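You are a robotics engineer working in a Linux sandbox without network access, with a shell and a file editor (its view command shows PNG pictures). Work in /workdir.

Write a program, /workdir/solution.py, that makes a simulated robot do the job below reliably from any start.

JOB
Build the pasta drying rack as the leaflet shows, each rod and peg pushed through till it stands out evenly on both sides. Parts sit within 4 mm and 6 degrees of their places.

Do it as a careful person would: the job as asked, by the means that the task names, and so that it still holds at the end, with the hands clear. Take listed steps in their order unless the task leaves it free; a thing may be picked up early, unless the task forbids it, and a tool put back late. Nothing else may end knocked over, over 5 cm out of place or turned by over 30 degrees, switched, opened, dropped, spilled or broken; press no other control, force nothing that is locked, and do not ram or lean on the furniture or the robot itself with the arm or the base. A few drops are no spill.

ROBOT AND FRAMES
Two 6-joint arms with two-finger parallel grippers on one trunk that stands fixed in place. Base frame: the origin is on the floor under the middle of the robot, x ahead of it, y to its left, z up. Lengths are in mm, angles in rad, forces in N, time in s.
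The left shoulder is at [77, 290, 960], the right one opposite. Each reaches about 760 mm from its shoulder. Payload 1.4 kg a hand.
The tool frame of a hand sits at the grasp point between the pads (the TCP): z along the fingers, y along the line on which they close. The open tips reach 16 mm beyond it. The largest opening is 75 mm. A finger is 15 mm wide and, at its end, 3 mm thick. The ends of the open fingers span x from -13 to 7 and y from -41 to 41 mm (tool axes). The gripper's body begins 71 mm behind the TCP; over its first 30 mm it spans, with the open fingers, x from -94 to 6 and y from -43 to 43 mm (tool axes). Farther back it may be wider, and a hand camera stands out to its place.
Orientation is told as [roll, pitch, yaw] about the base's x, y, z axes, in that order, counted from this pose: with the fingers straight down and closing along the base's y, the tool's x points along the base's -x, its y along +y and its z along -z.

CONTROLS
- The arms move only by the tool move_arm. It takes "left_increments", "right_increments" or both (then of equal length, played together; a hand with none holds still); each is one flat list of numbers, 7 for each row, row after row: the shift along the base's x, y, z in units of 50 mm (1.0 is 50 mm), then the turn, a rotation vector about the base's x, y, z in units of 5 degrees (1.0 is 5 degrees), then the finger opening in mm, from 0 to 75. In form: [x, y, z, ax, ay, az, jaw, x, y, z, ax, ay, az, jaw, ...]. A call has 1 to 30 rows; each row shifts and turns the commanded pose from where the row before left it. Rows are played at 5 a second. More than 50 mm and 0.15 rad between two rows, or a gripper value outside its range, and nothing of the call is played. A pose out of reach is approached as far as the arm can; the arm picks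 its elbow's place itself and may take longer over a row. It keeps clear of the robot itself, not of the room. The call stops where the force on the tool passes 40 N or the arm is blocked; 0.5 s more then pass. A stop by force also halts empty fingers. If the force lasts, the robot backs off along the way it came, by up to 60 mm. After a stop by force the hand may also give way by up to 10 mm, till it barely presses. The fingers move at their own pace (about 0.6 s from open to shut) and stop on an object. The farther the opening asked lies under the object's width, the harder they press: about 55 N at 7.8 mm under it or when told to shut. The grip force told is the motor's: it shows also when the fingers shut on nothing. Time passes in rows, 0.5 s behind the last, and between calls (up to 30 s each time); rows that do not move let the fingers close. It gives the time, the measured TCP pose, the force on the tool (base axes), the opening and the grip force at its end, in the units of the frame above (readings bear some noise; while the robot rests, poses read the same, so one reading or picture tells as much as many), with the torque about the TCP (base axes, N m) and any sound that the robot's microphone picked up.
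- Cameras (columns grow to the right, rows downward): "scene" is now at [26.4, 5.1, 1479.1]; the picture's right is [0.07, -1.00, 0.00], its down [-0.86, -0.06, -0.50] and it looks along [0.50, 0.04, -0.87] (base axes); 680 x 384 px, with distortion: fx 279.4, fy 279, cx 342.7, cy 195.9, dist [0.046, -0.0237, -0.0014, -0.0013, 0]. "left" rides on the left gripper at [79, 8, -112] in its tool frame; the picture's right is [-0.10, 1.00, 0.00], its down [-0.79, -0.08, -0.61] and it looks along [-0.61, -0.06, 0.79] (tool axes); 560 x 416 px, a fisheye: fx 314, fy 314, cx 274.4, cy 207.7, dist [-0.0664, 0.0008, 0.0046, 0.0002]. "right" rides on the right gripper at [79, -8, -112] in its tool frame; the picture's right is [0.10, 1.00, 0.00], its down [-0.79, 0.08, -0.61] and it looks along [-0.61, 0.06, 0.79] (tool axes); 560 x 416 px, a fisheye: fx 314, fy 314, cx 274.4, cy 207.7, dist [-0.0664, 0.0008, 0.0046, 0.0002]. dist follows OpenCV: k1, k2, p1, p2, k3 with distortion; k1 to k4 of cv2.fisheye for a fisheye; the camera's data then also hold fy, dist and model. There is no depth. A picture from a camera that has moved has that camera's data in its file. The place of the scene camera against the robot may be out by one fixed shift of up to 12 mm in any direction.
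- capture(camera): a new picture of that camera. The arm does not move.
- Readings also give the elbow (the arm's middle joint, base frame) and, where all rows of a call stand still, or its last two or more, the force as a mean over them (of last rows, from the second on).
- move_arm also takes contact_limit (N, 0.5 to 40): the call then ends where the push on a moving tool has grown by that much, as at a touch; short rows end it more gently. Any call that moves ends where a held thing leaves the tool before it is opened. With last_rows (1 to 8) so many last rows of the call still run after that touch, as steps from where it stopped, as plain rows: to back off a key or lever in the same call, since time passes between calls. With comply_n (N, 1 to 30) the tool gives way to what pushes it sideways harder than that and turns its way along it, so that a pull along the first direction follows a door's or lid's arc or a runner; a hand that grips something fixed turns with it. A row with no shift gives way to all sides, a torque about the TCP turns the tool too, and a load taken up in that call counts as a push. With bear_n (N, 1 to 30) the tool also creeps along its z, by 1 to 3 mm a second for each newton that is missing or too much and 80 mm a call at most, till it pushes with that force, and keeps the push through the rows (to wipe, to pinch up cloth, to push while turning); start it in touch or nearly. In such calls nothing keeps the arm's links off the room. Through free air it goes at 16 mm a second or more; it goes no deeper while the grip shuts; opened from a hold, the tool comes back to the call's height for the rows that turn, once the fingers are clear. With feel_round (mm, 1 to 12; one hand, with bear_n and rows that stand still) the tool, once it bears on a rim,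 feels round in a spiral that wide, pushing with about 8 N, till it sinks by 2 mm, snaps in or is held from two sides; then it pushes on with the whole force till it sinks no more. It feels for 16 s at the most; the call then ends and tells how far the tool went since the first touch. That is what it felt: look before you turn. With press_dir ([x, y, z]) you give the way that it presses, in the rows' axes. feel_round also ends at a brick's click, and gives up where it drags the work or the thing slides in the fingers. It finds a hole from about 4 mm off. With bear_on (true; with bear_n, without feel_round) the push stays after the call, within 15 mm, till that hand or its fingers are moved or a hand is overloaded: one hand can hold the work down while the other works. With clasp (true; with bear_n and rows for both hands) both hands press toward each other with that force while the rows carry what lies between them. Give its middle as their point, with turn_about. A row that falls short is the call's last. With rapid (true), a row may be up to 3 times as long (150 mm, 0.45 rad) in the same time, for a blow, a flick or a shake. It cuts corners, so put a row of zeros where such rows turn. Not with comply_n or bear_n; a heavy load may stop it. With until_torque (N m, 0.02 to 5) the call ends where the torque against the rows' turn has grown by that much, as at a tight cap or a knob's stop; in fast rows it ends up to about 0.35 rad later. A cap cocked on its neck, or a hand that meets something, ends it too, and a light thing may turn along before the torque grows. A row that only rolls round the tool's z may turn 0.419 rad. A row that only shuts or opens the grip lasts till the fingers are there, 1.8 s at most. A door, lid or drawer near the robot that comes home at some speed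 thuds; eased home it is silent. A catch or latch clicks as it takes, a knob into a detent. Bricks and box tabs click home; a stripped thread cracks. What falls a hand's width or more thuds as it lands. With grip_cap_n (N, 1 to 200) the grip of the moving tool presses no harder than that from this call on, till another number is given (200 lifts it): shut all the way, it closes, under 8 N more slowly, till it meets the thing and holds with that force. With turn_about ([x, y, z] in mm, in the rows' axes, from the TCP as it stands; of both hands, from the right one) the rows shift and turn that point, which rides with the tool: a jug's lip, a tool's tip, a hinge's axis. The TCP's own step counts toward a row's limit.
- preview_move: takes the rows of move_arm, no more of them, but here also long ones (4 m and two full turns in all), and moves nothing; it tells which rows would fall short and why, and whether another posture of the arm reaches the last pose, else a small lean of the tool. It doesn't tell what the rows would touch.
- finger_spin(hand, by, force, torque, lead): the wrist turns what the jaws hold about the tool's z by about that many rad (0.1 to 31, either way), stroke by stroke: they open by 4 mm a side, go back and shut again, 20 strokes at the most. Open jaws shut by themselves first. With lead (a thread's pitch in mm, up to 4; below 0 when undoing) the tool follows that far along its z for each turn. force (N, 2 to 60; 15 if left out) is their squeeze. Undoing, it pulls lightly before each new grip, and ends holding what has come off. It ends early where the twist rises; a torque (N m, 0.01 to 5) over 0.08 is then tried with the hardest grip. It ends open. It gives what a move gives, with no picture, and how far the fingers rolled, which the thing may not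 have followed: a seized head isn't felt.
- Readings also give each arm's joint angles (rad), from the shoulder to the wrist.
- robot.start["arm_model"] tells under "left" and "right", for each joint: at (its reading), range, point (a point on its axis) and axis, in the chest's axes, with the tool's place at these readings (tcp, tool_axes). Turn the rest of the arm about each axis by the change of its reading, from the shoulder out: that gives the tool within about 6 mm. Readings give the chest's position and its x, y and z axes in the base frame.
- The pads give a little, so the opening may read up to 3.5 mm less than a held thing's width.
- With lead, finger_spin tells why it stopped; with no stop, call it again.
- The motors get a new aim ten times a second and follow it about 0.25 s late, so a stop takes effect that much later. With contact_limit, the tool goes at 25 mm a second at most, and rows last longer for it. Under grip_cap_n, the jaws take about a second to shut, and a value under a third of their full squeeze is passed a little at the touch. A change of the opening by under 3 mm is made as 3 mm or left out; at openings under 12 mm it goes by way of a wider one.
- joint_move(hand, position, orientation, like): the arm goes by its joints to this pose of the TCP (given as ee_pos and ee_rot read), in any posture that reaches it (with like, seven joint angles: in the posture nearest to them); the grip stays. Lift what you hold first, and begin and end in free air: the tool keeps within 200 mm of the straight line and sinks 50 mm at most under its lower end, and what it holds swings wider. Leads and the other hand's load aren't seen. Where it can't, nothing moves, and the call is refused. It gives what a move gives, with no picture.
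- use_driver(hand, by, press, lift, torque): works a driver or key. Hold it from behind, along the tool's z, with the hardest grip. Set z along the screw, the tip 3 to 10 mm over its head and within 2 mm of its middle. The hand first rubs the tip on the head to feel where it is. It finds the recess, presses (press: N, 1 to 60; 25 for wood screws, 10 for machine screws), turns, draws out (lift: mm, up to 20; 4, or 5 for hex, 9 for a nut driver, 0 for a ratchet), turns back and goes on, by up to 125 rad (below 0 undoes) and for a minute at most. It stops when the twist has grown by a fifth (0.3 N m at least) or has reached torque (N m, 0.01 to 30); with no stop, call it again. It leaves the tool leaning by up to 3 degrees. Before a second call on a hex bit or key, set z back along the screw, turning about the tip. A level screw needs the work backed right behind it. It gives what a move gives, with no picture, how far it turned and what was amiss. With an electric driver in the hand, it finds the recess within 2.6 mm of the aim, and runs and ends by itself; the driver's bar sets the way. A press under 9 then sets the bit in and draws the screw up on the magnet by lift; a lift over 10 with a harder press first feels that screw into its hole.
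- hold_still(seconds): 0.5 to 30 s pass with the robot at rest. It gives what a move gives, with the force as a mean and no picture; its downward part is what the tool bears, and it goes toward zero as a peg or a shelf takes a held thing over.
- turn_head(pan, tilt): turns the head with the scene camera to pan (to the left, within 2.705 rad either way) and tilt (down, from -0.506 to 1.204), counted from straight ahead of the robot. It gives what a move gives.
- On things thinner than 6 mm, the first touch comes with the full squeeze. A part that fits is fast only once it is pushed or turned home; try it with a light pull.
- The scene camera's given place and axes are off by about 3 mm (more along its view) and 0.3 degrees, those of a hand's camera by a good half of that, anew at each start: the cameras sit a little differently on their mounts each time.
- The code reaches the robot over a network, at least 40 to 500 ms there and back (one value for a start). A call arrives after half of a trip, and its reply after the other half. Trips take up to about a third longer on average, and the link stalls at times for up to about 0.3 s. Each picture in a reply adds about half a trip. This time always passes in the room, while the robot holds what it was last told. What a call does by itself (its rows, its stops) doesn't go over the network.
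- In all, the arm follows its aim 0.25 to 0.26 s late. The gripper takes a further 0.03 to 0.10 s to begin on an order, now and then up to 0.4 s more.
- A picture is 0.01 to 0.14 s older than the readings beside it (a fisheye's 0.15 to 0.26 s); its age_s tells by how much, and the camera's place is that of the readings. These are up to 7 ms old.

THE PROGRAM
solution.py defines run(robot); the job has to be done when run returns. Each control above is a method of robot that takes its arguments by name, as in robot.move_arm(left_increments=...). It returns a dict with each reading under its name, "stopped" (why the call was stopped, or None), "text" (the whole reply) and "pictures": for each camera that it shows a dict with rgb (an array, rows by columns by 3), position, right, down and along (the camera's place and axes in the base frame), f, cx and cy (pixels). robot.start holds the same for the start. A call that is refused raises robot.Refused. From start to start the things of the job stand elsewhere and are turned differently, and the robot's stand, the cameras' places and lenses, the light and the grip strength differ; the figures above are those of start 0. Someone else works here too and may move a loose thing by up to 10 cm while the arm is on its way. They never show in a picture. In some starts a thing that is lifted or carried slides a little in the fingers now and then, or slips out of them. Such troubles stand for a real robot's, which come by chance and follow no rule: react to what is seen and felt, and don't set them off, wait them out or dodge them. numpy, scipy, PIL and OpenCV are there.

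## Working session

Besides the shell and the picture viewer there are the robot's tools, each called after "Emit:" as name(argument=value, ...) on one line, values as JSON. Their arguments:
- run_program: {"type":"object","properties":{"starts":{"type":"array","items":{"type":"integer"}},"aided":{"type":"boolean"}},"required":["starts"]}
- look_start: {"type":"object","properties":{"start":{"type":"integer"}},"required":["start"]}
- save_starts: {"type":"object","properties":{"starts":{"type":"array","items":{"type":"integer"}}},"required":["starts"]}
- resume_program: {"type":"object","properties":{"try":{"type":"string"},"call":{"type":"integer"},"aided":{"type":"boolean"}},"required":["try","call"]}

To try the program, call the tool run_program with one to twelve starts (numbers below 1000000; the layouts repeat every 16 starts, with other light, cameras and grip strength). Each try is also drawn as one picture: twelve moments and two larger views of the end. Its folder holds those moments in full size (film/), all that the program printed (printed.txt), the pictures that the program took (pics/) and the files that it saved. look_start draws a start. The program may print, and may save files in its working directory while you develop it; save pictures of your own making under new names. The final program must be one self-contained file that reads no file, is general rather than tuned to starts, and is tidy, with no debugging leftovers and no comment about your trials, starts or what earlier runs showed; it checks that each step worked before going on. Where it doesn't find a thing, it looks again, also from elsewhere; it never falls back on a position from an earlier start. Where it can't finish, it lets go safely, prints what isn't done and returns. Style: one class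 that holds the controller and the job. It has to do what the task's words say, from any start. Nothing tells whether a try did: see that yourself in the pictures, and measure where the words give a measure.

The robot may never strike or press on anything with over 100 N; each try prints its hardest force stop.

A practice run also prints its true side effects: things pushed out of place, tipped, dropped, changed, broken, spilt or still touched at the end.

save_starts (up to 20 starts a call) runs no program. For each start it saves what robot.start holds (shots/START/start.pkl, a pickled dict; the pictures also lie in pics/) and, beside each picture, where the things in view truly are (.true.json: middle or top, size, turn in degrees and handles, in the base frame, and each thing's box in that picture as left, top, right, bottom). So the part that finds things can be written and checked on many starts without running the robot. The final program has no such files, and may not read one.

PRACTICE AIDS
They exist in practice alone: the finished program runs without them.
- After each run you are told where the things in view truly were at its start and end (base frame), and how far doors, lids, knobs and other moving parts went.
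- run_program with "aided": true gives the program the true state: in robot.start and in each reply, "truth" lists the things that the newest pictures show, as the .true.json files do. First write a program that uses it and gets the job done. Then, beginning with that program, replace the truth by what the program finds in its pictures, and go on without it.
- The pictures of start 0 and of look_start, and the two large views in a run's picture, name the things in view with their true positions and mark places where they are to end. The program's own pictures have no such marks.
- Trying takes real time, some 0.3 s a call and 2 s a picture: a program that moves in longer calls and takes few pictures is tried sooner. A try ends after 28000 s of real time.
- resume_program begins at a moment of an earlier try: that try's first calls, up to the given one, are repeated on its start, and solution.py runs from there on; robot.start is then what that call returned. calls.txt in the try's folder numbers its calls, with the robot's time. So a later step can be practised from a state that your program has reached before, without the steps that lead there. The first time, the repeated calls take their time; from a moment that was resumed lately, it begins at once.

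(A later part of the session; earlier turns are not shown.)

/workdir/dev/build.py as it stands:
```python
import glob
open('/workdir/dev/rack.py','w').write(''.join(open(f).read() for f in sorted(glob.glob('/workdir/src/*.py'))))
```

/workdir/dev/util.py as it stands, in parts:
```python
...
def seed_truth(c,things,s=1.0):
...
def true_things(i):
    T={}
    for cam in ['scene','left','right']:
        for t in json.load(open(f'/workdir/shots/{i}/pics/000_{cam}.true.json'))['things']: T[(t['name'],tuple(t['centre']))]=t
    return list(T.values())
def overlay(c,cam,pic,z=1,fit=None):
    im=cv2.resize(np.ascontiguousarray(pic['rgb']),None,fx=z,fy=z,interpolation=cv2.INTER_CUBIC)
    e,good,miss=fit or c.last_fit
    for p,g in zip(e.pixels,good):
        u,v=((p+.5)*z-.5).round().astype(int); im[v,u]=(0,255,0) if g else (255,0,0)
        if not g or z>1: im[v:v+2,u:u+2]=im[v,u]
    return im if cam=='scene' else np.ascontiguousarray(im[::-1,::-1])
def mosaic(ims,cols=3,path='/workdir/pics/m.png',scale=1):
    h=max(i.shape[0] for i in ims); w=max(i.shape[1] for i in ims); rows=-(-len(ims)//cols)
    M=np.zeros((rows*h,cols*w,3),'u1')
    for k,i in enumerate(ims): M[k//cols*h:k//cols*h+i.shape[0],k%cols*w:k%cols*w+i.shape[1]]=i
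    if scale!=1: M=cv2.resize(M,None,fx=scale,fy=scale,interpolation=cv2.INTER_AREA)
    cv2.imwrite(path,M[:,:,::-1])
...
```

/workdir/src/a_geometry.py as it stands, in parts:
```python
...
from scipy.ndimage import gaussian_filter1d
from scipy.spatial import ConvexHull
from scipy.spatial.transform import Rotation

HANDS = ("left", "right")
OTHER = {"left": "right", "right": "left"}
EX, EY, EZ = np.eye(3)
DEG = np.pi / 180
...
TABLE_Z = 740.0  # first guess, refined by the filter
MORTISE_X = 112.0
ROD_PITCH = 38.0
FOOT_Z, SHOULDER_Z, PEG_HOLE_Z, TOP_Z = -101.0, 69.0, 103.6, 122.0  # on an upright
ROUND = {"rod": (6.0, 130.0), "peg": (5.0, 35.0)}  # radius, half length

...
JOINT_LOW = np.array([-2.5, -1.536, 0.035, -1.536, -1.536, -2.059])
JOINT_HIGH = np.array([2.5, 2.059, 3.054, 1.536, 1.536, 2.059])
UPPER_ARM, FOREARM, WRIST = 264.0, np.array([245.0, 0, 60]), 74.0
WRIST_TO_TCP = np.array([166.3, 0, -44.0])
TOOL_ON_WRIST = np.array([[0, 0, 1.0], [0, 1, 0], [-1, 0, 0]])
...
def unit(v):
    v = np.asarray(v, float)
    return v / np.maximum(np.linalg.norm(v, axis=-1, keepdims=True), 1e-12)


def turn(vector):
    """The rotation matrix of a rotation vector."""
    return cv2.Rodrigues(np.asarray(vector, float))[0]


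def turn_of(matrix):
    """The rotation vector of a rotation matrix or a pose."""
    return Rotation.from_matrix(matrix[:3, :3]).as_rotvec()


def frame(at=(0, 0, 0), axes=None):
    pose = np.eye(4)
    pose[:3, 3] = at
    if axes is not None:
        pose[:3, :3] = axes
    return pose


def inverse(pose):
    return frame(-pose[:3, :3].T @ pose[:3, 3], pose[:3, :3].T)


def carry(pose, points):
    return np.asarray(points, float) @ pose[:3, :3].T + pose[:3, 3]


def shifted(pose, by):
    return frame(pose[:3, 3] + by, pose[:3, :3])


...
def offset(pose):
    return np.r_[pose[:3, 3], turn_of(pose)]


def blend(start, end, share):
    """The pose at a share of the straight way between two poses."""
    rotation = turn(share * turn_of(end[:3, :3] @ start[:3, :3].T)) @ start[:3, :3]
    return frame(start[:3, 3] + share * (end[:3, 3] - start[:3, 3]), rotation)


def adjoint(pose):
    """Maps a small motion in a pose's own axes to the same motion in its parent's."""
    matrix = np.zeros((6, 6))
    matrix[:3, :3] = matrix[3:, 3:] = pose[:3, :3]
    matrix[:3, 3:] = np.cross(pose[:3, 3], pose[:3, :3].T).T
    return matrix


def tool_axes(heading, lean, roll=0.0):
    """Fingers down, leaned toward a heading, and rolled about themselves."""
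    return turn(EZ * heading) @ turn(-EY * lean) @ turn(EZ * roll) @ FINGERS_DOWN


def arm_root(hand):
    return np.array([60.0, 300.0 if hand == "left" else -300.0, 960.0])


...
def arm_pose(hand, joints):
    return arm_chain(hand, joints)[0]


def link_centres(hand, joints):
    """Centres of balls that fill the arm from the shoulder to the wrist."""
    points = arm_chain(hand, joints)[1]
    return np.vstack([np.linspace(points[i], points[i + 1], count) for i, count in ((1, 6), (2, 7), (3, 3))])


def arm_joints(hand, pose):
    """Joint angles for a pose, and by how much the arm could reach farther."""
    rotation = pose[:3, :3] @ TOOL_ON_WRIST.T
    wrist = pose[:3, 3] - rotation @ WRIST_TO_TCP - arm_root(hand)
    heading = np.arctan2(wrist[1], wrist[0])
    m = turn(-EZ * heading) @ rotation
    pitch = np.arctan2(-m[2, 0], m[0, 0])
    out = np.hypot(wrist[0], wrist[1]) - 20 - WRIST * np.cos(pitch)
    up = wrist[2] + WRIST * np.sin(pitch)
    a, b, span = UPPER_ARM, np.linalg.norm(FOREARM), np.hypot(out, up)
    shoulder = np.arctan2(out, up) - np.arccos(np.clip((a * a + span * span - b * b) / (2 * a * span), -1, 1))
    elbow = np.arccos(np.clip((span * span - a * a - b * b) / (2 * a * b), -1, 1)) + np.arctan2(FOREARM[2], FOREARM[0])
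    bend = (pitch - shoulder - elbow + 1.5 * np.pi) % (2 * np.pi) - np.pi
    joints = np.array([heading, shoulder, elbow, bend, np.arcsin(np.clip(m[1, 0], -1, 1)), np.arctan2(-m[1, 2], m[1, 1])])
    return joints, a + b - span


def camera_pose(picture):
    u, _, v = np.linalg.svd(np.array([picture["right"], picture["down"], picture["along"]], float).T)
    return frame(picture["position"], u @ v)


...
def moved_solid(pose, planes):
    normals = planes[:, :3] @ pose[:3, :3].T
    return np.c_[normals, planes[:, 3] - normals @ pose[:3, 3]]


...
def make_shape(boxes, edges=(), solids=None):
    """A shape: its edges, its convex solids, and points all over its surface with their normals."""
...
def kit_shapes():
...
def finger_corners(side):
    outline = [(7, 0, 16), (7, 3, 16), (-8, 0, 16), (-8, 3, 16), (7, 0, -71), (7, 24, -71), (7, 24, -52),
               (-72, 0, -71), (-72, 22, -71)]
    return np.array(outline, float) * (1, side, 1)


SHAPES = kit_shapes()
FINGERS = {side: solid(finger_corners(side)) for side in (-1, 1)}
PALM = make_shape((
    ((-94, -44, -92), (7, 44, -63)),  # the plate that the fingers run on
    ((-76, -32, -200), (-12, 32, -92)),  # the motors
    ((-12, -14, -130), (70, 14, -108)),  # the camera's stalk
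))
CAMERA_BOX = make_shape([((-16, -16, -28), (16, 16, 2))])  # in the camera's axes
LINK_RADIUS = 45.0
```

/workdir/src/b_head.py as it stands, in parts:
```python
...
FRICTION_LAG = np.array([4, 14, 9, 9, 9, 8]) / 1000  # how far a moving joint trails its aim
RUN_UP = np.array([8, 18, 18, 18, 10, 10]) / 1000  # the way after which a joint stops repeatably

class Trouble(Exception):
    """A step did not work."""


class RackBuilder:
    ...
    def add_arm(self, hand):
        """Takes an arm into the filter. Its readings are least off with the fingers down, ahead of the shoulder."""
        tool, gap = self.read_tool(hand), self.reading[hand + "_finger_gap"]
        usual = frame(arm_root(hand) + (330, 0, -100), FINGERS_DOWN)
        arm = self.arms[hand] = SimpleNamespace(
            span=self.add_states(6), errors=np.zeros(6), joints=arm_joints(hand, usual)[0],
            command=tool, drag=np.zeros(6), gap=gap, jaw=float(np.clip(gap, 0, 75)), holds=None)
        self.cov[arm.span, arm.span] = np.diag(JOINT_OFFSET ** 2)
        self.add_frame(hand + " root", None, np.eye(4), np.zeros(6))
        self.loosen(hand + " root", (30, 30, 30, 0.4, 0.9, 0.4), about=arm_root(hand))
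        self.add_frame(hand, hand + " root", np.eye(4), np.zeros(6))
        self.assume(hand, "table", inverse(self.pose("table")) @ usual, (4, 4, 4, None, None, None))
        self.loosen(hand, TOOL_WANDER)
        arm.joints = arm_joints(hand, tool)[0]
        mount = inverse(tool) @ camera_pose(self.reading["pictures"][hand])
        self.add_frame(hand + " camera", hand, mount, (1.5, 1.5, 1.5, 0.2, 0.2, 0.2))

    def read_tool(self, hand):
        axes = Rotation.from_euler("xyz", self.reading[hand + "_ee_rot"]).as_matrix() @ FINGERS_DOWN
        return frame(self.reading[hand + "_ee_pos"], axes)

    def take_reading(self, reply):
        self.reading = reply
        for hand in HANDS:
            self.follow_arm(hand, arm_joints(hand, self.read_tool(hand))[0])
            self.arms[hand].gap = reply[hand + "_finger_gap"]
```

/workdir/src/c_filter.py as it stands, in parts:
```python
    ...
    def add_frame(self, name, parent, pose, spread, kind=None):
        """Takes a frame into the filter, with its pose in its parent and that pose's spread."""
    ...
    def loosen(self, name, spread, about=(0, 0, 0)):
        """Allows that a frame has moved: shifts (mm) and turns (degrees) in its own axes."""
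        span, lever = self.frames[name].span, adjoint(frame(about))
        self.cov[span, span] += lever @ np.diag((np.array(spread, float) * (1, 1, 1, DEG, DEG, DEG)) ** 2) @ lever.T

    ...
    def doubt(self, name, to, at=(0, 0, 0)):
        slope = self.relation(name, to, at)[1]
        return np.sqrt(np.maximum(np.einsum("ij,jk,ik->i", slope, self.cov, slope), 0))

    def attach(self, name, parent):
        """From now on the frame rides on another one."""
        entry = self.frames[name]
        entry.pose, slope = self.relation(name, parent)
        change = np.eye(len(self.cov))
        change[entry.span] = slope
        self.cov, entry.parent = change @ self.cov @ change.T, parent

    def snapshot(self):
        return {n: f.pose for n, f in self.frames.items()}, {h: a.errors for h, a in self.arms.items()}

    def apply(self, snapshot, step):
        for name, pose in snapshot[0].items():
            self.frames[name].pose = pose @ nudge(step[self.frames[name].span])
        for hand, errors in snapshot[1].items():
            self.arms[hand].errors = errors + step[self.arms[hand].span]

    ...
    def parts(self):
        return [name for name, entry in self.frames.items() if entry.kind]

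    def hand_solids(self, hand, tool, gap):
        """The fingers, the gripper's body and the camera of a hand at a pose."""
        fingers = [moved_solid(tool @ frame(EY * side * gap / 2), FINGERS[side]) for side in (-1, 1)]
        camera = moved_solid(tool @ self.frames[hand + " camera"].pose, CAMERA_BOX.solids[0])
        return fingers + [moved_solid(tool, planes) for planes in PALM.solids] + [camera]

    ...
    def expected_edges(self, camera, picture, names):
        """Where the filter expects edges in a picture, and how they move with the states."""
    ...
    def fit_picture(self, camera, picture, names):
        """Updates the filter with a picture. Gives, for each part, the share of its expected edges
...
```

```bash
cd /workdir && python - <<'EOF'
a=open('src/a_geometry.py').read()
i,j=a.index('def arm_joints(hand, pose):'),a.index('def camera_pose')
a=a[:i]+'''def arm_joints(hand, pose):
    """Joint angles for a pose or a stack of poses, and by how much the arm could reach farther."""
    rotation = pose[..., :3, :3] @ TOOL_ON_WRIST.T
    x, y, z = np.moveaxis(pose[..., :3, 3] - rotation @ WRIST_TO_TCP - arm_root(hand), -1, 0)
    heading = np.arctan2(y, x)
    cos, sin = np.cos(heading)[..., None], np.sin(heading)[..., None]
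    ahead, aside = cos * rotation[..., 0, :] + sin * rotation[..., 1, :], cos * rotation[..., 1, :] - sin * rotation[..., 0, :]
    pitch = np.arctan2(-rotation[..., 2, 0], ahead[..., 0])
    out, up = np.hypot(x, y) - 20 - WRIST * np.cos(pitch), z + WRIST * np.sin(pitch)
    a, b, span = UPPER_ARM, np.linalg.norm(FOREARM), np.hypot(out, up)
    shoulder = np.arctan2(out, up) - np.arccos(np.clip((a * a + span * span - b * b) / (2 * a * span), -1, 1))
    elbow = np.arccos(np.clip((span * span - a * a - b * b) / (2 * a * b), -1, 1)) + np.arctan2(FOREARM[2], FOREARM[0])
    bend = (pitch - shoulder - elbow + 1.5 * np.pi) % (2 * np.pi) - np.pi
    side, roll = np.arcsin(np.clip(aside[..., 0], -1, 1)), np.arctan2(-aside[..., 2], aside[..., 1])
    return np.stack([heading, shoulder, elbow, bend, side, roll], -1), a + b - span


'''+a[j:]
a=a.replace('''def shifted(pose, by):
    return frame(pose[:3, 3] + by, pose[:3, :3])
''','''def shifted(pose, by):
    return frame(by) @ pose
''')
a+='''PLATFORM = make_shape([((150, -420, 860), (190, 420, 900))]).skin[::5]  # the front edge of the robot's stand
'''
open('src/a_geometry.py','w').write(a)
EOF
cat > src/e_motion.py <<'EOF'

    # ---------------------------------------------------------------- moving

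    def joints_for(self, hand, pose):
        """The joint readings at which a hand truly has a pose, and the room left there (mm, below 0: none)."""
        joints, reach = arm_joints(hand, inverse(self.frames[hand + " root"].pose) @ pose @ inverse(self.frames[hand].pose))
        joints = joints - self.arms[hand].errors
        return joints, np.minimum(reach, 150 * np.minimum(joints - JOINT_LOW, JOINT_HIGH - joints).min(-1))

    def pose_for(self, hand, joints):
        return self.frames[hand + " root"].pose @ arm_pose(hand, joints + self.arms[hand].errors) @ self.frames[hand].pose

    def play(self, hand, aims, **options):
        """Sends the arm through aims, given as the tool's poses in its readings. Gives why it stopped, or None."""
        arm, rows = self.arms[hand], []
        for aim in aims:
            step = np.r_[aim[:3, 3] - arm.command[:3, 3], turn_of(aim @ inverse(arm.command))]
            count = 1 + int(max(np.linalg.norm(step[:3]) / 48, np.linalg.norm(step[3:]) / 0.14))
            rows += [np.r_[step[:3] / 50 / count, step[3:] / (5 * DEG) / count, arm.jaw]] * count
            arm.command = aim
        for first in range(0, len(rows), 30):
            increments = {hand + "_increments": np.ravel(rows[first:first + 30]).tolist()}
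            self.take_reading(self.robot.move_arm(**increments, **options))
            if self.reading["stopped"]:
                arm.command, arm.drag = self.read_tool(hand), np.zeros(6)
                return self.reading["stopped"]
        return None

    def follow(self, hand, path, learn=0.0, **options):
        """Moves through joint readings, aiming ahead by the joints' friction. In free air, a share (learn)
        of what the arm misses at the end is made up for in later moves."""
        arm, aims = self.arms[hand], []
        for before, joints in zip([arm.joints, *path], path):
            arm.drag = np.clip(arm.drag + (joints - before) / 0.003, -1, 1)
            aims.append(arm_pose(hand, joints + FRICTION_LAG * arm.drag))
        stopped = self.play(hand, aims + aims[-1:] * 2, **options)
        arm.command = blend(arm.command, arm_pose(hand, arm.joints + FRICTION_LAG * arm.drag), learn)
        return stopped

    def line(self, hand, pose, step=12.0, learn=0.0, **options):
        """Moves the hand straight to a pose, by a step (mm) in each row."""
        start = self.pose(hand)
        change = offset(inverse(start) @ pose)
        count = 1 + int(max(np.linalg.norm(change[:3]), 300 * np.linalg.norm(change[3:])) / step)
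        path, room = self.joints_for(hand, np.array([blend(start, pose, (k + 1) / count) for k in range(count)]))
        return self.follow(hand, path[:max(1, np.cumprod(room > -2).sum())], learn, **options)

    def stroke(self, hand, pose, way, back=25.0, learn=1.0):
        """Backs off and runs up to a pose along a way. Small moves stick, but the same stroke ends alike each time."""
        path = self.joints_for(hand, np.array([shifted(pose, -share * back * way) for share in (1, 0.65, 0.3, 0)]))[0]
        run = path[-1] - path[0]
        start = path[0] - np.where(run < 0, -1, 1) * np.maximum(RUN_UP - np.abs(run), 0)
        return self.follow(hand, [(self.arms[hand].joints + start) / 2, start, start, start, *path[1:]], learn)

    def set_jaw(self, hand, jaw, **options):
        arm = self.arms[hand]
        arm.jaw = float(np.clip(jaw, 0, 75))
        self.play(hand, [arm.command] * 4, **options)

    def body(self, hand, gap, load=None):
        """A hand's solids and points on them in its own axes; load is the kind and pose of a held part."""
        solids = self.hand_solids(hand, np.eye(4), gap)
        points = [finger_skin(side) + EY * side * gap / 2 for side in (-1, 1)]
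        points += [PALM.skin[::7], carry(self.frames[hand + " camera"].pose, CAMERA_BOX.skin[::3])]
        if load:
            solids += [moved_solid(load[1], planes) for planes in SHAPES[load[0]].solids]
            points.append(carry(load[1], SHAPES[load[0]].skin[::3]))
        points = np.vstack(points)
        size = max(len(planes) for planes in solids)
        return SimpleNamespace(planes=np.vstack([np.resize(planes, (size, 4)) for planes in solids]), count=len(solids),
                               points=points, low=points.min(0), high=points.max(0))

    def load(self, hand):
        name = self.arms[hand].holds
        return name and (self.frames[name].kind, inverse(self.pose(hand)) @ self.pose(name))

    def arm_points(self, hand, joints, body):
        """An arm as an obstacle: points, each with a radius."""
        points, links = carry(self.pose_for(hand, joints), body.points), link_centres(hand, joints)
        return np.r_[np.c_[points, np.zeros(len(points))], np.c_[links, np.full(len(links), LINK_RADIUS)]]

    def obstacles(self, ignore=(), arm=None):
        """Points on the things on the table, and on an arm if one is named."""
        things = [(self.frames[name].kind, self.pose(name)) for name in self.parts() if name not in ignore]
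        points = np.vstack([PLATFORM] + [carry(pose, SHAPES[kind].skin) for kind, pose in things + list(self.rests.items())])
        points = np.c_[points, np.zeros(len(points))]
        if arm:
            points = np.r_[points, self.arm_points(arm, self.arms[arm].joints, self.body(arm, self.arms[arm].gap))]
        return points

    @staticmethod
    def body_clearance(body, tool, obstacles, most):
        local, radius = carry(inverse(tool), obstacles[:, :3]), obstacles[:, 3]
        near = np.maximum(body.low - local, local - body.high).max(1) - radius < most
        if not near.any():
            return most
        depth = (body.planes[:, :3] @ local[near].T + body.planes[:, 3:]).reshape(body.count, -1, near.sum())
        return min(most, (depth.max(1).min(0) - radius[near]).min())

    def clearance(self, hand, joints, body, obstacles, most=40.0):
        """How far an arm with its hand stays from the obstacles, the table and the leaflet behind the kit."""
        tool, links = self.pose_for(hand, joints), link_centres(hand, joints)
        points = carry(tool, body.points)
        least = min(most, points[:, 2].min() - self.frames["table"].pose[2, 3],
                    np.maximum(self.back_wall - points[:, 0], points[:, 2] - LEAFLET_TOP).min())
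        high = obstacles[obstacles[:, 2] + obstacles[:, 3] > links[6:, 2].min() - LINK_RADIUS - most]
        if len(high):
            least = min(least, (cdist(links[6:], high[:, :3]) - high[:, 3]).min() - LINK_RADIUS)
        upper_arm = np.c_[links[:6], np.full(6, LINK_RADIUS)]
        return self.body_clearance(body, tool, np.r_[obstacles, upper_arm], least)

    def route(self, hand, goal):
        """A free way to joint readings, as the corners of straight legs."""
        arm = self.arms[hand]
        body, obstacles = self.body(hand, arm.gap, self.load(hand)), self.obstacles([arm.holds], OTHER[hand])
        nodes = [arm.joints, goal]
        ends = [(joints, self.clearance(hand, joints, body, obstacles)) for joints in nodes]

        def free(start, end, margin):
            length, share = max(np.abs(end - start) @ JOINT_LEVER, 1), 0.0
            while share < 1:
                joints = start + share * (end - start)
                need = min([margin] + [room - 2 + 0.06 * np.abs(joints - near) @ JOINT_LEVER for near, room in ends])
                room = self.clearance(hand, joints, body, obstacles, 60)
                if room < need:
                    return False
                share += max(1.5 * room, 15) / length
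            return True

        for pose in [self.pose_for(hand, joints) for joints in nodes]:
            back = -pose[:3, 2]
            vias = [shifted(pose, by) for by in (50 * EZ, 120 * EZ, 50 * back, 110 * back, 60 * (back + EZ), 130 * (back + EZ))]
            nodes += [joints for joints, room in zip(*self.joints_for(hand, np.array(vias))) if room > 5]
        for share in self.random.uniform(0, 1, 50):
            joints = arm.joints + share * (goal - arm.joints) + self.random.normal((0, -0.35, 0, -0.1, 0, 0), 0.3)
            if self.joints_for(hand, self.pose_for(hand, joints))[1] > 10 and joints[2] > 0.6:
                nodes.append(joints)
        for margin in (30, 15, 7):
            lengths, checked = cdist(nodes * JOINT_LEVER, nodes * JOINT_LEVER) + 60, set()
            while True:
                before, way = dijkstra(lengths, indices=0, return_predecessors=True)[1], [1]
                while way[0] > 0:
                    way.insert(0, before[way[0]])
                if way[0] < 0:
                    break
                for leg in zip(way, way[1:]):
                    if leg not in checked and not free(nodes[leg[0]], nodes[leg[1]], margin):
                        lengths[leg] = lengths[leg[::-1]] = np.inf
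                        break
                    checked.add(leg)
                else:
                    return [nodes[k] for k in way]
        return None

    def travel(self, hand, pose):
        """Takes a hand to a pose by a free way; the other hand steps aside if it has to."""
        goal, other = self.joints_for(hand, pose)[0], OTHER[hand]
        legs = self.route(hand, goal)
        if legs is None and not self.arms[other].holds and np.abs(self.pose(other) - home_pose(other)).max() > 30:
            self.travel(other, home_pose(other))
            legs = self.route(hand, goal)
        if legs is None:
            raise Trouble(f"no free way for the {hand} hand")
        path = []
        for start, end in zip(legs, legs[1:]):
            count = 2 + int(np.linalg.norm((end - start) * JOINT_LEVER) / 28)
            path += [start + (end - start) * (1 - np.cos(np.pi * (k + 1) / count)) / 2 for k in range(count)]
        if self.follow(hand, path, 0.6):
            raise Trouble(f"the {hand} arm was stopped on its way")
EOF
cat > src/d_seeing.py <<'EOF'

    def see(self, camera, names=None):
        """Takes a picture into the filter. Gives, for each part well in view, whether it is where it should be."""
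        picture = self.robot.capture(camera=camera)["pictures"][camera]
        names, before = names or self.parts(), (self.snapshot(), self.cov.copy())
        best = None
        for attempt in range(4):
            self.restore(*before)
            if attempt >= 2:
                for hand in HANDS:
                    self.loosen(hand, (2.5, 2.5, 2.5, 0.6, 0.6, 0.6), about=(0, 0, -100))
            fits = self.fit_picture(camera, picture, names)
            score = sum(share * length for share, length in fits.values()) / (1 + sum(length for _, length in fits.values()))
            found = {name: share > FOUND_SHARE for name, (share, length) in fits.items() if length > 50}
            if best is None or score > best[0] + 0.02 * attempt:
                best = score, found, self.snapshot(), self.cov, fits
            if all(found.values()) and (score > 0.8 or not found):
                break
        found = best[1]
        self.restore(*best[2:4])
        if not all(found.values()):
            self.restore(*before)
            if any(found.values()):
                self.fit_picture(camera, picture, [name for name in found if found[name]])
        self.note("see", camera, picture, best[4])
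        return found

    def restore(self, snapshot, cov):
        self.apply(snapshot, np.zeros(len(cov)))
        self.cov = cov.copy()

    def view_doubt(self, hand, joints, names, focus):
        """How far off (mm) parts could be near a point after a picture from these joint readings."""
        arm, variance = self.arms[hand], 0.0
        arm.joints, actual = joints, arm.joints
        edges = self.expected_edges(hand, self.robot.start["pictures"][hand], names)
        arm.joints = actual
        for index, name in enumerate(names):
            own = edges.owner == index
            lever = adjoint(frame(carry(inverse(self.pose(name)), focus))) * (1, 1, 1, 1 / 60, 1 / 60, 1 / 60)
            slope = np.einsum("ni,nij->nj", edges.normal[own], edges.slope[own][..., self.frames[name].span]) @ lever
            information = slope.T @ (np.minimum(edges.length[own] / 6, 1)[:, None] * slope) + np.eye(6) / 9
            variance += np.diag(np.linalg.inv(information)) @ (1, 1, 1, 1, self.frames[name].kind not in ROUND, 1)
        return np.sqrt(variance)

    def find_view(self, hand, names, focus, keep_off=None):
        """A free pose from which a hand's camera tells best where some parts are near a point."""
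        arm, count = self.arms[hand], 500
        toward = np.arctan2(*(focus - arm_root(hand))[1::-1])
        angles = self.random.uniform((-1.3, 0.1, -1.7), (1.3, 1.7, 1.7), (count, 3)) + (toward, 0, 0)
        spots = self.random.uniform((-10, -50, 50), (50, 50, 170), (count, 3))
        poses = np.array([frame(focus, tool_axes(*a)) @ frame(-spot) for a, spot in zip(angles, spots)])
        joints, room = self.joints_for(hand, poses)
        body, obstacles = self.body(hand, 75), self.obstacles(arm=OTHER[hand])
        if keep_off is not None:
            obstacles = np.r_[obstacles, keep_off]
        views = []
        for candidate in [arm.joints, *joints[room > 12]]:
            if len(views) < 40 and self.clearance(hand, candidate, body, obstacles) > 28:
                way = np.linalg.norm((candidate - arm.joints) * JOINT_LEVER)
                views.append((self.view_doubt(hand, candidate, names, focus) * (1 + way / 2500 + 0.15 * (way > 0)), candidate))
        if not views:
            raise Trouble(f"the {hand} hand has no place to look from")
        return min(views, key=lambda view: view[0])[1]

    def look(self, hand, names, focus, keep_off=None):
        """Looks at parts with a free hand."""
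        joints = self.find_view(hand, names, focus, keep_off)
        if self.arms[hand].jaw < 75:
            self.set_jaw(hand, 75)
        if joints is not self.arms[hand].joints:
            self.travel(hand, self.pose_for(hand, joints))
        return self.see(hand)
EOF
python - <<'EOF'
a=open('/workdir/src/a_geometry.py').read()
a=a.replace('''from scipy.spatial import ConvexHull
''','''from scipy.sparse.csgraph import dijkstra
from scipy.spatial import ConvexHull
from scipy.spatial.distance import cdist
''')
a=a.replace('''SHAPES = kit_shapes()''','''def finger_skin(side):
    ends = finger_corners(side)
    return np.vstack([np.linspace(ends[a], ends[b], 10) for a, b in ((0, 4), (1, 6), (2, 7), (3, 8))])


def home_pose(hand):
    """Out of the way and out of the head camera's view of the kit."""
    return frame((300, 480 if hand == "left" else -480, 1020), tool_axes(0, 10 * DEG))


SHAPES = kit_shapes()''')
a=a.replace('''UPPER_ARM, FOREARM''','''JOINT_LEVER = np.array([550.0, 550, 450, 280, 220, 160])  # about how far the hand goes for each rad
UPPER_ARM, FOREARM''')
a=a.replace('''MORTISE_X = 112.0''','''LEAFLET_TOP = 1020.0
MORTISE_X = 112.0''')
open('/workdir/src/a_geometry.py','w').write(a)
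b=open('/workdir/src/b_head.py').read()
b=b.replace('''

class Trouble''','''FOUND_SHARE = 0.55  # of a part's expected edges


class Trouble''')
open('/workdir/src/b_head.py','w').write(b)
EOF
```

```text
(no output)
```

```bash
cd /workdir && python - <<'EOF'
a=open('src/a_geometry.py').read()
a=a.replace('''def home_pose(hand):''','''def grips(kind):
    """Ways to hold a part, but for its symmetries: the tool's pose in its axes, the width gripped, a rating."""
    if kind == "upright":
        sides = [(EX, -EY, EZ, 36, (7, 16)), (EY, -EX, EZ, 22, (14, 22))]
        angles, places = range(-60, 61, 15), (-65, -35, -5, 25, 50)
    elif kind == "beam":
        sides, angles, places = [(EY, -EZ, EX, 40, (9,))], range(0, 61, 10), range(-75, 76, 25)
    elif kind == "rod":
        sides, angles, places = [(EX, -EZ, EY, 12, (9,))], range(-45, 46, 15), (-55, -105)
    else:
        sides, angles, places = [(EX, -EZ, EY, 10, (8,))], range(-45, 46, 15), (-4,)
    found = []
    for (close, into, along, width, depths), angle, place, flip in product(sides, angles, places, (1, -1)):
        cos, sin = np.cos(angle * DEG), np.sin(angle * DEG)
        toward = cos * into + sin * along
        for depth in depths:
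            at = place * along + ((depth - 8 * abs(sin)) / cos - 16) * toward
            axes = np.c_[np.cross(flip * close, toward), flip * close, toward]
            rating = depth / 4 - abs(place) / (10 if kind == "beam" else 25) - (angle / 30) ** 2
            found.append(SimpleNamespace(pose=frame(at, axes), width=width, rating=rating))
    return found


def symmetries(kind):
    rolls = np.arange(0, 360, 10) * DEG if kind in ROUND else [0]
    return np.array([frame(axes=turn(EZ * half) @ turn(EY * roll)) for half in (0, np.pi) for roll in rolls])


def home_pose(hand):''')
open('src/a_geometry.py','w').write(a)
EOF
cat > src/f_holding.py <<'EOF'

    # ---------------------------------------------------------------- taking and handing over

    def rate_grips(self, hand, name, options, courses, margin):
        """For each grip with which a hand can take a part along one of some courses, and get in and out
        at its end: a rating, and the course with the part turned the best way round."""
        kind, rated = self.frames[name].kind, {}
        courses = np.array([np.array(course) @ symmetry for course in courses for symmetry in symmetries(kind)])
        obstacles, itself = self.obstacles([name]), np.c_[SHAPES[kind].skin, np.zeros(len(SHAPES[kind].skin))]
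        obstacles = obstacles[cdist(obstacles[:, :3], courses[0, -1:, :3, 3])[:, 0] < 420]
        bodies = {width: self.body(hand, width + PLAY[kind]) for width in {grip.width for grip in options}}
        for index, grip in enumerate(options):
            body = bodies[grip.width]
            if self.body_clearance(body, grip.pose, itself, 6) < 5:
                continue
            poses = courses @ grip.pose
            joints, room = self.joints_for(hand, np.concatenate([poses, poses[:, -1:] @ frame(-45 * EZ)], 1))
            room = np.where(np.abs(np.diff(joints, axis=1)).max((1, 2)) < 1, room.min(1), 0)
            for way in np.argsort(-room)[:(room > 8).sum()]:
                rating, least = grip.rating - 150 / room[way], 12.0
                if index in rated and rating + least <= rated[index][0]:
                    break
                for step in joints[way, ::-1]:
                    least = self.clearance(hand, step, body, obstacles, least) if least >= margin else least
                if least >= margin and (index not in rated or rating + least > rated[index][0]):
                    rated[index] = rating + least, courses[way]
        return rated

    def find_meeting(self, name, giver, given, taker, taken):
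        """A pose of a part in the air at which one hand's grip and the other's can both be had."""
        kind, count = self.frames[name].kind, 1500
        giving, taking = self.body(giver, given.width + PLAY[kind]), self.body(taker, taken.width + 2 * PLAY[kind])
        obstacles, meetings = self.obstacles([name]), []
        for symmetry in symmetries(kind)[::3 if kind in ROUND else 1]:
            grip = symmetry @ taken.pose
            points = np.c_[carry(given.pose, giving.points), np.zeros(len(giving.points))]
            if min(self.body_clearance(taking, grip @ frame(-back * EZ), points, 20) for back in (0, 40)) < 12:
                continue
            poses = np.tile(np.eye(4), (count, 1, 1))
            poses[:, :3, :3] = Rotation.random(count, self.random).as_matrix()
            poses[:, :3, 3] = self.random.uniform((330, -130, 900), (520, 130, 1060), (count, 3))
            reached = [self.joints_for(hand, poses @ tool @ frame(-back * EZ))
                       for hand, tool in ((giver, given.pose), (taker, grip)) for back in (0, 55)]
            room = np.min([room for _, room in reached], 0)
            meetings += [(room[k], poses[k], grip, reached[0][0][k], reached[2][0][k]) for k in np.nonzero(room > 20)[0]]
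        loaded = self.body(giver, given.width, (kind, inverse(given.pose)))
        for _, pose, grip, first, second in sorted(meetings, key=lambda meeting: meeting[1][2, 3] / 6 - meeting[0])[:40]:
            crowd = np.r_[obstacles, self.arm_points(giver, first, giving)]
            if self.clearance(giver, first, loaded, obstacles) > 35 and self.clearance(taker, second, taking, obstacles) > 35 \
                    and self.clearance(taker, second, taking, crowd) > 10:
                return pose, grip
        return None

    def holder(self, name):
        return next((hand for hand in HANDS if self.arms[hand].holds == name), None)

    def present_grip(self, hand):
        return SimpleNamespace(pose=inverse(self.load(hand)[1]), width=self.arms[hand].width, rating=0)

    def bring(self, name, courses):
        """Gets a part into a hand that can take it along one of the courses. Gives the hand and the course."""
        options = grips(self.frames[name].kind)
        if not self.holder(name):
            self.pick(name, options, courses)
        for _ in range(3):
            giver = self.holder(name)
            given, taker = self.present_grip(giver), OTHER[giver]
            rated = self.rate_grips(giver, name, [given], courses, 3)
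            if rated:
                return giver, rated[0][1]
            rated = self.rate_grips(taker, name, options, courses, 7)
            order = sorted(rated, key=lambda k: -rated[k][0]) or self.random.permutation(len(options))
            for index in order[:60]:
                meeting = self.find_meeting(name, giver, given, taker, options[index])
                if meeting:
                    self.hand_over(name, *meeting, options[index].width)
                    break
        raise Trouble(f"no hand can take the {name} to its place")

    def pick(self, name, options, courses):
        """Picks a part up, if that can be done with a grip that also serves for one of the courses."""
        pose, plans = self.pose(name), []
        for hand in HANDS:
            picks = self.rate_grips(hand, name, options, [[shifted(pose, 50 * EZ), pose]], 2.5)
            usable = [options[index] for index in picks]
            places = self.rate_grips(hand, name, usable, courses, 7) if usable else {}
            for k, (grip, (rating, course)) in enumerate(zip(usable, picks.values())):
                plans.append((rating + (places[k][0] if k in places else -25), hand, inverse(pose) @ course[-1] @ grip.pose, grip.width))
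        if not plans:
            raise Trouble(f"no hand can take the {name} where it lies")
        _, hand, grip, width = max(plans, key=lambda plan: plan[0])
        self.grasp(hand, name, grip, width)
        self.line(hand, shifted(self.pose(hand), 60 * EZ), 10)
        self.check_hold(hand)

    def grasp(self, hand, name, grip, width):
        """Closes a hand on a part, at a pose in the part's axes."""
        arm, kind = self.arms[hand], self.frames[name].kind
        self.travel(hand, self.pose(name) @ grip @ frame(-50 * EZ))
        self.set_jaw(hand, 75)
        for back in (25, 0, 0, 0):
            if back and not self.see(hand).get(name, True):
                raise Trouble(f"the {name} is not where it was")
            if arm.jaw == 75:
                self.set_jaw(hand, width + PLAY[kind] * (2 if self.holder(name) else 1))
            goal = self.pose(name) @ grip @ frame(-back * EZ)
            if self.stroke(hand, goal, goal[:3, 2], 22 if back else 32):
                raise Trouble(f"the fingers ran into something at the {name}")
            if back and not self.see(hand).get(name, True):
                raise Trouble(f"the {name} is not where it was")
            miss = offset(inverse(goal) @ self.pose(hand))
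            self.note("grasp", name, back, miss)
            if not back and (np.abs(miss[:3]) < (3, 2, 2)).all():
                break
        self.set_jaw(hand, 0)
        if not width - 4.5 < arm.gap < width + 2:
            raise Trouble(f"the fingers did not close on the {name}")
        arm.holds, arm.width = name, width
        self.seat_in_hand(hand)

    def seat_in_hand(self, hand):
        """Tells the filter that a part lies flat between the pads, and that it may have slid along them."""
        name = self.arms[hand].holds
        kind, pose = self.load(hand)
        if kind in ROUND:
            along = unit(pose[:3, 1] * (1, 0, 1))
            axes = np.c_[EY, along, np.cross(EY, along)]
        else:
            across = pose[:3, np.abs(pose[1, :3]).argmax()]
            axes = turn(np.cross(across * np.sign(across[1]), EY)) @ pose[:3, :3]
        pinch = carry(inverse(pose), (0, 0, 8))
        self.add_frame(name, hand, frame((np.array((0, 0, 8)) - axes @ pinch) * (1, 0, 1), axes), np.zeros(6), kind)
        self.allow_slip(hand, 1.0)

    def allow_slip(self, hand, size):
        name = self.arms[hand].holds
        kind, pose = self.load(hand)
        across = np.abs(pose[1, :3]) > 0.7
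        spread = size * np.r_[np.where(across, 0.3, 2.0), np.where(across, 2.0, 0.3)]
        spread[4] *= kind not in ROUND
        self.loosen(name, spread, about=carry(inverse(pose), (0, 0, 8)))

    def check_hold(self, hand):
        arm = self.arms[hand]
        if arm.gap < arm.width - 5:
            raise Trouble(f"the {arm.holds} slipped out of the fingers")

    def release(self, hand, parent):
        """Opens a hand and draws it back; what it held now rides on another frame."""
        arm = self.arms[hand]
        name, arm.holds = arm.holds, None
        if self.frames[name].parent == hand:
            self.attach(name, parent)
        self.set_jaw(hand, arm.width + PLAY[self.frames[name].kind])
        self.line(hand, self.pose(hand) @ frame(-45 * EZ), 10, 0.6)

    def hand_over(self, name, pose, grip, width):
        giver = self.holder(name)
        self.travel(giver, pose @ inverse(self.load(giver)[1]))
        self.check_hold(giver)
        self.allow_slip(giver, 1.0)
        self.grasp(OTHER[giver], name, grip, width)
        self.release(giver, OTHER[giver])
        self.check_hold(OTHER[giver])
EOF
cat > src/g_fitting.py <<'EOF'

    # ---------------------------------------------------------------- fitting

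    def in_rack(self, name):
        return inverse(self.pose("base")) @ self.pose(name)

    def tool_for(self, hand, pose):
        """The hand's pose that gives what it holds a pose in the rack's axes."""
        return self.pose("base") @ pose @ inverse(self.load(hand)[1])

    def line_up(self, hand, pose, tip, way, tolerance):
        """Brings a held part to a pose in the rack's axes by strokes along a way, till its tip is in line."""
        name = self.arms[hand].holds
        for attempt in range(8):
            if self.stroke(hand, self.tool_for(hand, pose), self.pose("base")[:3, :3] @ way, learn=1.0 if attempt < 3 else 0.7):
                raise Trouble(f"the {name} ran into something")
            self.check_hold(hand)
            self.see(OTHER[hand])
            actual = self.in_rack(name)
            miss, twist = carry(actual, tip) - carry(pose, tip), turn_of(actual @ inverse(pose))
            self.note("line up", name, miss, twist / DEG, self.doubt(name, "base", tip)[:3])
            if np.linalg.norm(np.cross(miss, way)) < tolerance and np.linalg.norm(twist) < 0.8 * DEG and abs(miss @ way) < 2:
                return True
        return False

    def stand_upright(self, name, x):
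        place, foot = frame((x, 0, UPRIGHT_Z)), -TOP_Z * EZ
        hand, course = self.bring(name, [[self.pose("base") @ shifted(place, lift * EZ) for lift in (60, 0)]])
        place = inverse(self.pose("base")) @ course[-1]
        self.travel(hand, self.tool_for(hand, shifted(place, 50 * EZ)))
        self.check_hold(hand)
        self.allow_slip(hand, 1.0)
        self.look(OTHER[hand], [name, "base"], carry(self.pose("base"), (x, 0, 25)))
        self.line_up(hand, shifted(place, 25 * EZ), foot, -EZ, 0.7)
        down = -self.pose("base")[:3, 2]
        self.stroke(hand, self.tool_for(hand, shifted(place, 16 * EZ)), down, learn=0)
        self.allow_slip(hand, 0.5)
        self.see(OTHER[hand])
        self.note("entered", offset(inverse(place) @ self.in_rack(name)) * (1, 1, 1, 57, 57, 57))
        self.line(hand, self.tool_for(hand, shifted(place, -3 * EZ)), 5)
        self.allow_slip(hand, 0.5)
        self.see(OTHER[hand])
        self.note("pushed", offset(inverse(place) @ self.in_rack(name)) * (1, 1, 1, 57, 57, 57))
        self.release(hand, "base")
        self.loosen(name, (1, 1, 3, 1, 1, 1), about=foot)
        self.loosen("base", (1, 1, 0, 0, 0, 0.5))
        self.see(OTHER[hand])
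        self.note("released", offset(inverse(place) @ self.in_rack(name)) * (1, 1, 1, 57, 57, 57))

    def note(self, *what):
        pass
EOF
python - <<'EOF'
b=open('/workdir/src/b_head.py').read()
b=b.replace('''FOUND_SHARE''','''PLAY = {"upright": 20, "beam": 20, "rod": 16, "peg": 16}  # how much wider than a part the fingers open
FOUND_SHARE''').replace("holds=None)","holds=None, width=0)")
open('/workdir/src/b_head.py','w').write(b)
a=open('/workdir/src/a_geometry.py').read()
a=a.replace('''ROUND = {''','''UPRIGHT_Z, BEAM_Z = 112.0, 195.0  # their middles over the base's middle
ROUND = {''')
open('/workdir/src/a_geometry.py','w').write(a)
EOF
cat > dev/harness.py <<'EOF'
"""dev only: logging robot, checkpoints, overlays"""
from util import *
import os, traceback
class Bot:
    def __init__(s,robot,n=0): s.r=robot; s.start=robot.start; s.Refused=robot.Refused; s.n=n; s.last=robot.start; s.truth={}
    def __getattr__(s,k):
        f=getattr(s.r,k)
        def call(**kw):
            r=f(**kw); s.n+=1; s.last=r
            if r.get('stopped'): print(f'[{s.n}] STOPPED',k,r['stopped'])
            return r
        return call
class Dev(RackBuilder):
    quiet=False
    def note(s,*w):
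        n=s.robot.n
        if w[0]=='see':
            _,cam,pic,fits=w
            os.makedirs('ov',exist_ok=True)
            try: cv2.imwrite(f'ov/{n:03d}_{cam}.jpg',overlay(s,cam,pic)[:,:,::-1])
            except Exception: pass
            if not s.quiet or any(sh<.7 and l>50 for sh,l in fits.values()): print(f'[{n}] see {cam}',' '.join(f"{k.replace(' ','')[:2]+k[-1]}:{sh:.2f}/{l:.0f}" for k,(sh,l) in fits.items() if l>50 and (sh<.8 or l>400)))
        else: print(f'[{n}]',*w)
    def see(s,camera,*a,**k):
        if s.keep: s.checkpoint(f'see{s.robot.n+1}',quiet=True)
        r=super().see(camera,*a,**k)
        if s.keep: pickle.dump(s.robot.last,open(f'ck/pic{s.robot.n}.pkl','wb'))
        return r
    keep=True
    def checkpoint(s,tag,quiet=False):
        os.makedirs('ck',exist_ok=True)
        d={k:v for k,v in s.__dict__.items() if k not in('robot','last_fit')}
        d['reading']={k:v for k,v in d['reading'].items() if k!='pictures'}
        st={'pictures':{c:{k:(v if k!='rgb' else np.zeros(v.shape[:2]+(0,))) for k,v in p.items()} for c,p in s.robot.start['pictures'].items()}}
        pickle.dump((d,s.robot.n,st),open(f'ck/{tag}.pkl','wb'))
        if not quiet: print(f'[{s.robot.n}] checkpoint',tag,'t=%.0f'%s.reading['time_s'])
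    @classmethod
    def resume(cls,robot,path):
        d,n,st=pickle.load(open(path,'rb')); c=cls.__new__(cls); c.__dict__.update(d)
        c.robot=Bot(robot,n) if robot else SimpleNamespace(n=n); c.robot.start=st; return c
def seed(c,things):
    seed_truth(c,things)
    for k in('rod','peg'):
        P=[c.pose(n) for n in c.parts() if n.startswith(k)]
        if P: c.rests[k+' rest']=frame(np.mean([p[:3,3] for p in P],0),P[0][:3,:3])
    c.back_wall=max(carry(c.pose(n),SHAPES[c.frames[n].kind].skin)[:,0].max() for n in c.parts())+45
def seeded(robot):
    c=Dev(Bot(robot)); T={(t['name'],tuple(t['centre'])):t for t in robot.start['truth']}
    c.back_wall=900
    for h in HANDS: c.travel(h,home_pose(h))
    r=c.robot.capture(camera='scene'); seed(c,r['truth']); c.see('scene'); return c
def guarded(f):
    def run(robot):
        t=time.time()
        try: f(robot)
        except Exception: print(traceback.format_exc()[-1500:])
        print('real %.0f s'%(time.time()-t))
    return run
EOF
cat > dev/t8.py <<'EOF'
from harness import *
import sys
for st in range(16):
    c=Dev(SimpleNamespace(start=pickle.load(open(f'../shots/{st}/start.pkl','rb')),n=0)); seed(c,true_things(st)); B=c.pose('base')
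    t=time.time(); txt=''
    def best(r,opts):
        if not r: return '   none   '
        k=max(r,key=lambda k:r[k][0]); return '%3d/%5.1f'%(len(r),r[k][0])
    opts=grips('upright')
    for n in('upright 0','upright 1'):
        P=c.pose(n); txt+=' pick '+best(c.rate_grips('left',n,opts,[[shifted(P,50*EZ),P]],2.5),opts)
    for x in (112,-112):
        txt+=f' | {x}'
        for h in HANDS: txt+=' '+h[0]+best(c.rate_grips(h,n,opts,[[B@frame((x,0,112+l)) for l in(60,0)]],7),opts)
    print(st,txt,'%.1fs'%(time.time()-t))
EOF
python dev/build.py; cd dev; python t8.py
```

```text
0  pick  18/  4.0 pick  17/  3.9 | 112 l 13/ 15.0 r 10/ 12.6 | -112 l 53/ 15.2 r 33/ 14.8 1.7s
1  pick  19/  4.0 pick  20/  4.1 | 112 l  7/ 11.5 r 37/ 15.8 | -112 l 37/ 15.6 r 29/ 14.5 1.6s
2  pick  22/  4.5 pick  20/  4.3 | 112 l 29/ 15.3 r 53/ 15.3 | -112 l 17/ 13.6 r 46/ 12.0 1.8s
3  pick  21/  4.5 pick  21/  4.4 | 112 l 12/ 15.1 r 32/ 14.3 | -112 l 24/ 11.2 r 17/ 13.4 1.4s
4  pick  16/  3.8 pick  22/  4.4 | 112 l 30/ 15.7 r 13/ 15.1 | -112 l 26/ 13.4 r 32/ 12.2 1.5s
5  pick  20/  4.4 pick  21/  4.4 | 112 l 31/ 14.7 r 14/ 15.5 | -112 l 24/ 13.3 r 36/ 12.8 1.6s
6  pick  16/  4.0 pick  15/  3.9 | 112 l 12/ 12.5 r 13/ 15.0 | -112 l 40/ 14.2 r 40/ 14.6 1.5s
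7  pick  15/  4.2 pick  23/  4.5 | 112 l 13/ 15.0 r 27/ 15.6 | -112 l 46/ 15.3 r 30/ 13.8 1.6s
8  pick  12/  2.8 pick  16/  3.7 | 112 l  4/  8.0 r 13/ 15.6 | -112 l 31/ 15.5 r 40/ 15.2 1.4s
9  pick  16/  3.7 pick  18/  4.0 | 112 l  9/ 12.1 r 16/ 15.1 | -112 l 32/ 15.5 r 33/ 15.3 1.5s
10  pick  17/  3.6 pick  16/  3.8 | 112 l   none    r 13/ 15.7 | -112 l 33/ 15.2 r 52/ 14.6 1.5s
11  pick  14/  3.8 pick   8/  2.3 | 112 l 17/ 15.7 r 10/ 14.2 | -112 l 27/ 15.1 r 30/ 15.2 1.5s
12  pick  20/  4.2 pick  24/  4.5 | 112 l 30/ 14.7 r 14/ 15.4 | -112 l 22/ 13.4 r 34/ 12.8 1.6s
13  pick  17/  3.9 pick  18/  4.0 | 112 l 10/ 13.0 r 10/ 13.7 | -112 l 40/ 15.6 r 33/ 15.4 1.5s
14  pick  25/  4.6 pick  19/  4.1 | 112 l 48/ 15.5 r 30/ 15.4 | -112 l 41/ 12.1 r 18/ 13.6 1.7s
15  pick  20/  4.2 pick  18/  3.9 | 112 l 13/ 15.6 r  4/  9.2 | -112 l 53/ 14.3 r 31/ 14.6 1.5s
```

```bash
cd /workdir && cat > solution.py <<'EOF'
import sys; sys.path.insert(0,'/workdir/dev')
from harness import *
@guarded
def run(robot):
    c=seeded(robot)
    c.look('left',['upright 0','base'],c.pose('beam')[:3,3])
    c.look('right',['base'],c.pose('base')[:3,3])
    c.checkpoint('surveyed')
    c.stand_upright('upright 0',112); c.checkpoint('one')
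    c.stand_upright('upright 1',-112); c.checkpoint('two')
EOF
```

```text
(no output)
```

Emit:
run_program(starts=[0], aided=true)

```text
start 0: the program ran to its end; ended at 40 s after 13 calls; force stops 0; side effects: none; picture: runs/008_start0/film.png
truly, at the start (base frame, mm): rack base middle [559.0, 46.0, 751.0], turned -95.0 degrees; top beam middle [587.0, 208.0, 754.0], turned -92.0 degrees; upright middle [537.0, 305.0, 751.0], turned 6.0 degrees; locking peg middle [613.0, -128.0, 761.0], turned -89.0 degrees; upright middle [534.0, 408.0, 751.0], turned 20.0 degrees; locking peg middle [653.0, -128.0, 761.0], turned -89.0 degrees; drying rod middle [356.0, -257.0, 762.0], turned -93.0 degrees; drying rod middle [394.0, -259.0, 762.0], turned -93.0 degrees; drying rod middle [432.0, -261.0, 762.0], turned -93.0 degrees; drying rod middle [470.0, -263.0, 762.0], turned -93.0 degrees; drying rod middle [508.0, -265.0, 762.0], turned -93.0 degrees; rod rest middle [432.0, -261.0, 751.0], turned -93.0 degrees
truly, at the end (base frame, mm): rack base middle [559.0, 46.0, 751.0], turned -95.0 degrees; top beam middle [587.0, 208.0, 754.0], turned -92.0 degrees; upright middle [479.0, 331.0, 751.0], turned -40.0 degrees; locking peg middle [613.0, -128.0, 761.0], turned -89.0 degrees; upright middle [534.0, 408.0, 751.0], turned 20.0 degrees; locking peg middle [653.0, -128.0, 761.0], turned -89.0 degrees; drying rod middle [356.0, -257.0, 762.0], turned -93.0 degrees; drying rod middle [394.0, -259.0, 762.0], turned -93.0 degrees; drying rod middle [432.0, -261.0, 762.0], turned -93.0 degrees; drying rod middle [470.0, -263.0, 762.0], turned -93.0 degrees; drying rod middle [508.0, -265.0, 762.0], turned -93.0 degrees; peg rest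 middle [633.0, -128.0, 750.0], turned -89.0 degrees; leaflet middle [855.0, -62.0, 873.0], turned -83.0 degrees; rod rest middle [432.0, -261.0, 751.0], turned -93.0 degrees
[4] see scene bem:0.73/340 up0:0.70/232 up1:0.61/225 ro0:0.58/195 ro1:0.52/190 ro2:0.49/186 ro3:0.50/181 ro4:0.48/178
[7] see left bae:0.99/579 bem:0.71/356 up0:0.07/318 pe0:0.40/61 up1:0.64/195
[10] see right bae:0.99/1068 bem:1.00/913 up0:0.00/257
[10] checkpoint surveyed t=31
[13] see left bae:0.98/512 bem:0.97/929 up0:0.04/510 up1:0.97/715
Traceback (most recent call last):
  File "/workdir/dev/harness.py", line 55, in run
    try: f(robot)
         ~^^^^^^^
  File "solution.py", line 9, in run
    c.stand_upright('upright 0',112); c.checkpoint('one')
    ~~~~~~~~~~~~~~~^^^^^^^^^^^^^^^^^
  File "/workdir/dev/rack.py", line 1131, in stand_upright
    hand, course = self.bring(name, [[self.pose("base") @ shifted(place, lift * EZ) for lift in (60, 0)]])
                   ~~~~~~~~~~^^^^^^^^^^^^^^^^^^^^^^^^^^^^^^^^^^^^^^^^^^^^^^^^^^^^^^^^^^^^^^^^^^^^^^^^^^^^^
  File "/workdir/dev/rack.py", line 1003, in bring
    self.pick(name, options, courses)
    ~~~~~~~~~^^^^^^^^^^^^^^^^^^^^^^^^
  File "/workdir/dev/rack.py", line 1031, in pick
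    self.grasp(hand, name, grip, width)
    ~~~~~~~~~~^^^^^^^^^^^^^^^^^^^^^^^^^
  File "/workdir/dev/rack.py", line 1042, in grasp
    raise Trouble(f"the {name} is not where it was")
rack.Trouble: the upright 0 is not where it was

real 21 s
```

```bash
cd /workdir/runs/008_start0 && cat calls.txt | cut -c1-200; cat > ../../dev/show.py <<'EOF'
import sys,glob,cv2
from util import mosaic
d=sys.argv[1]; ims=[]
for n in sys.argv[2:]:
    f=glob.glob(f'/workdir/runs/{d}*/ov/{int(n):03d}_*') if n.isdigit() else glob.glob(f'/workdir/runs/{d}*/film/*{n[1:]}*')
    ims.append(cv2.imread(sorted(f)[0])[:,:,::-1])
mosaic(ims,min(len(ims),2 if len(ims) in(2,4) else 3))
EOF
cd ../../dev; python show.py 008 4 7 10 13; wc -l rack.py
```

```text
1 6.0 s move_arm
2 8.0 s move_arm
3 8.1 s capture
4 8.2 s capture
5 17.6 s move_arm
6 19.8 s move_arm
7 19.9 s capture
8 28.8 s move_arm
9 31.0 s move_arm
10 31.1 s capture
11 38.4 s move_arm
12 39.8 s move_arm
13 39.9 s capture
1154 rack.py
```

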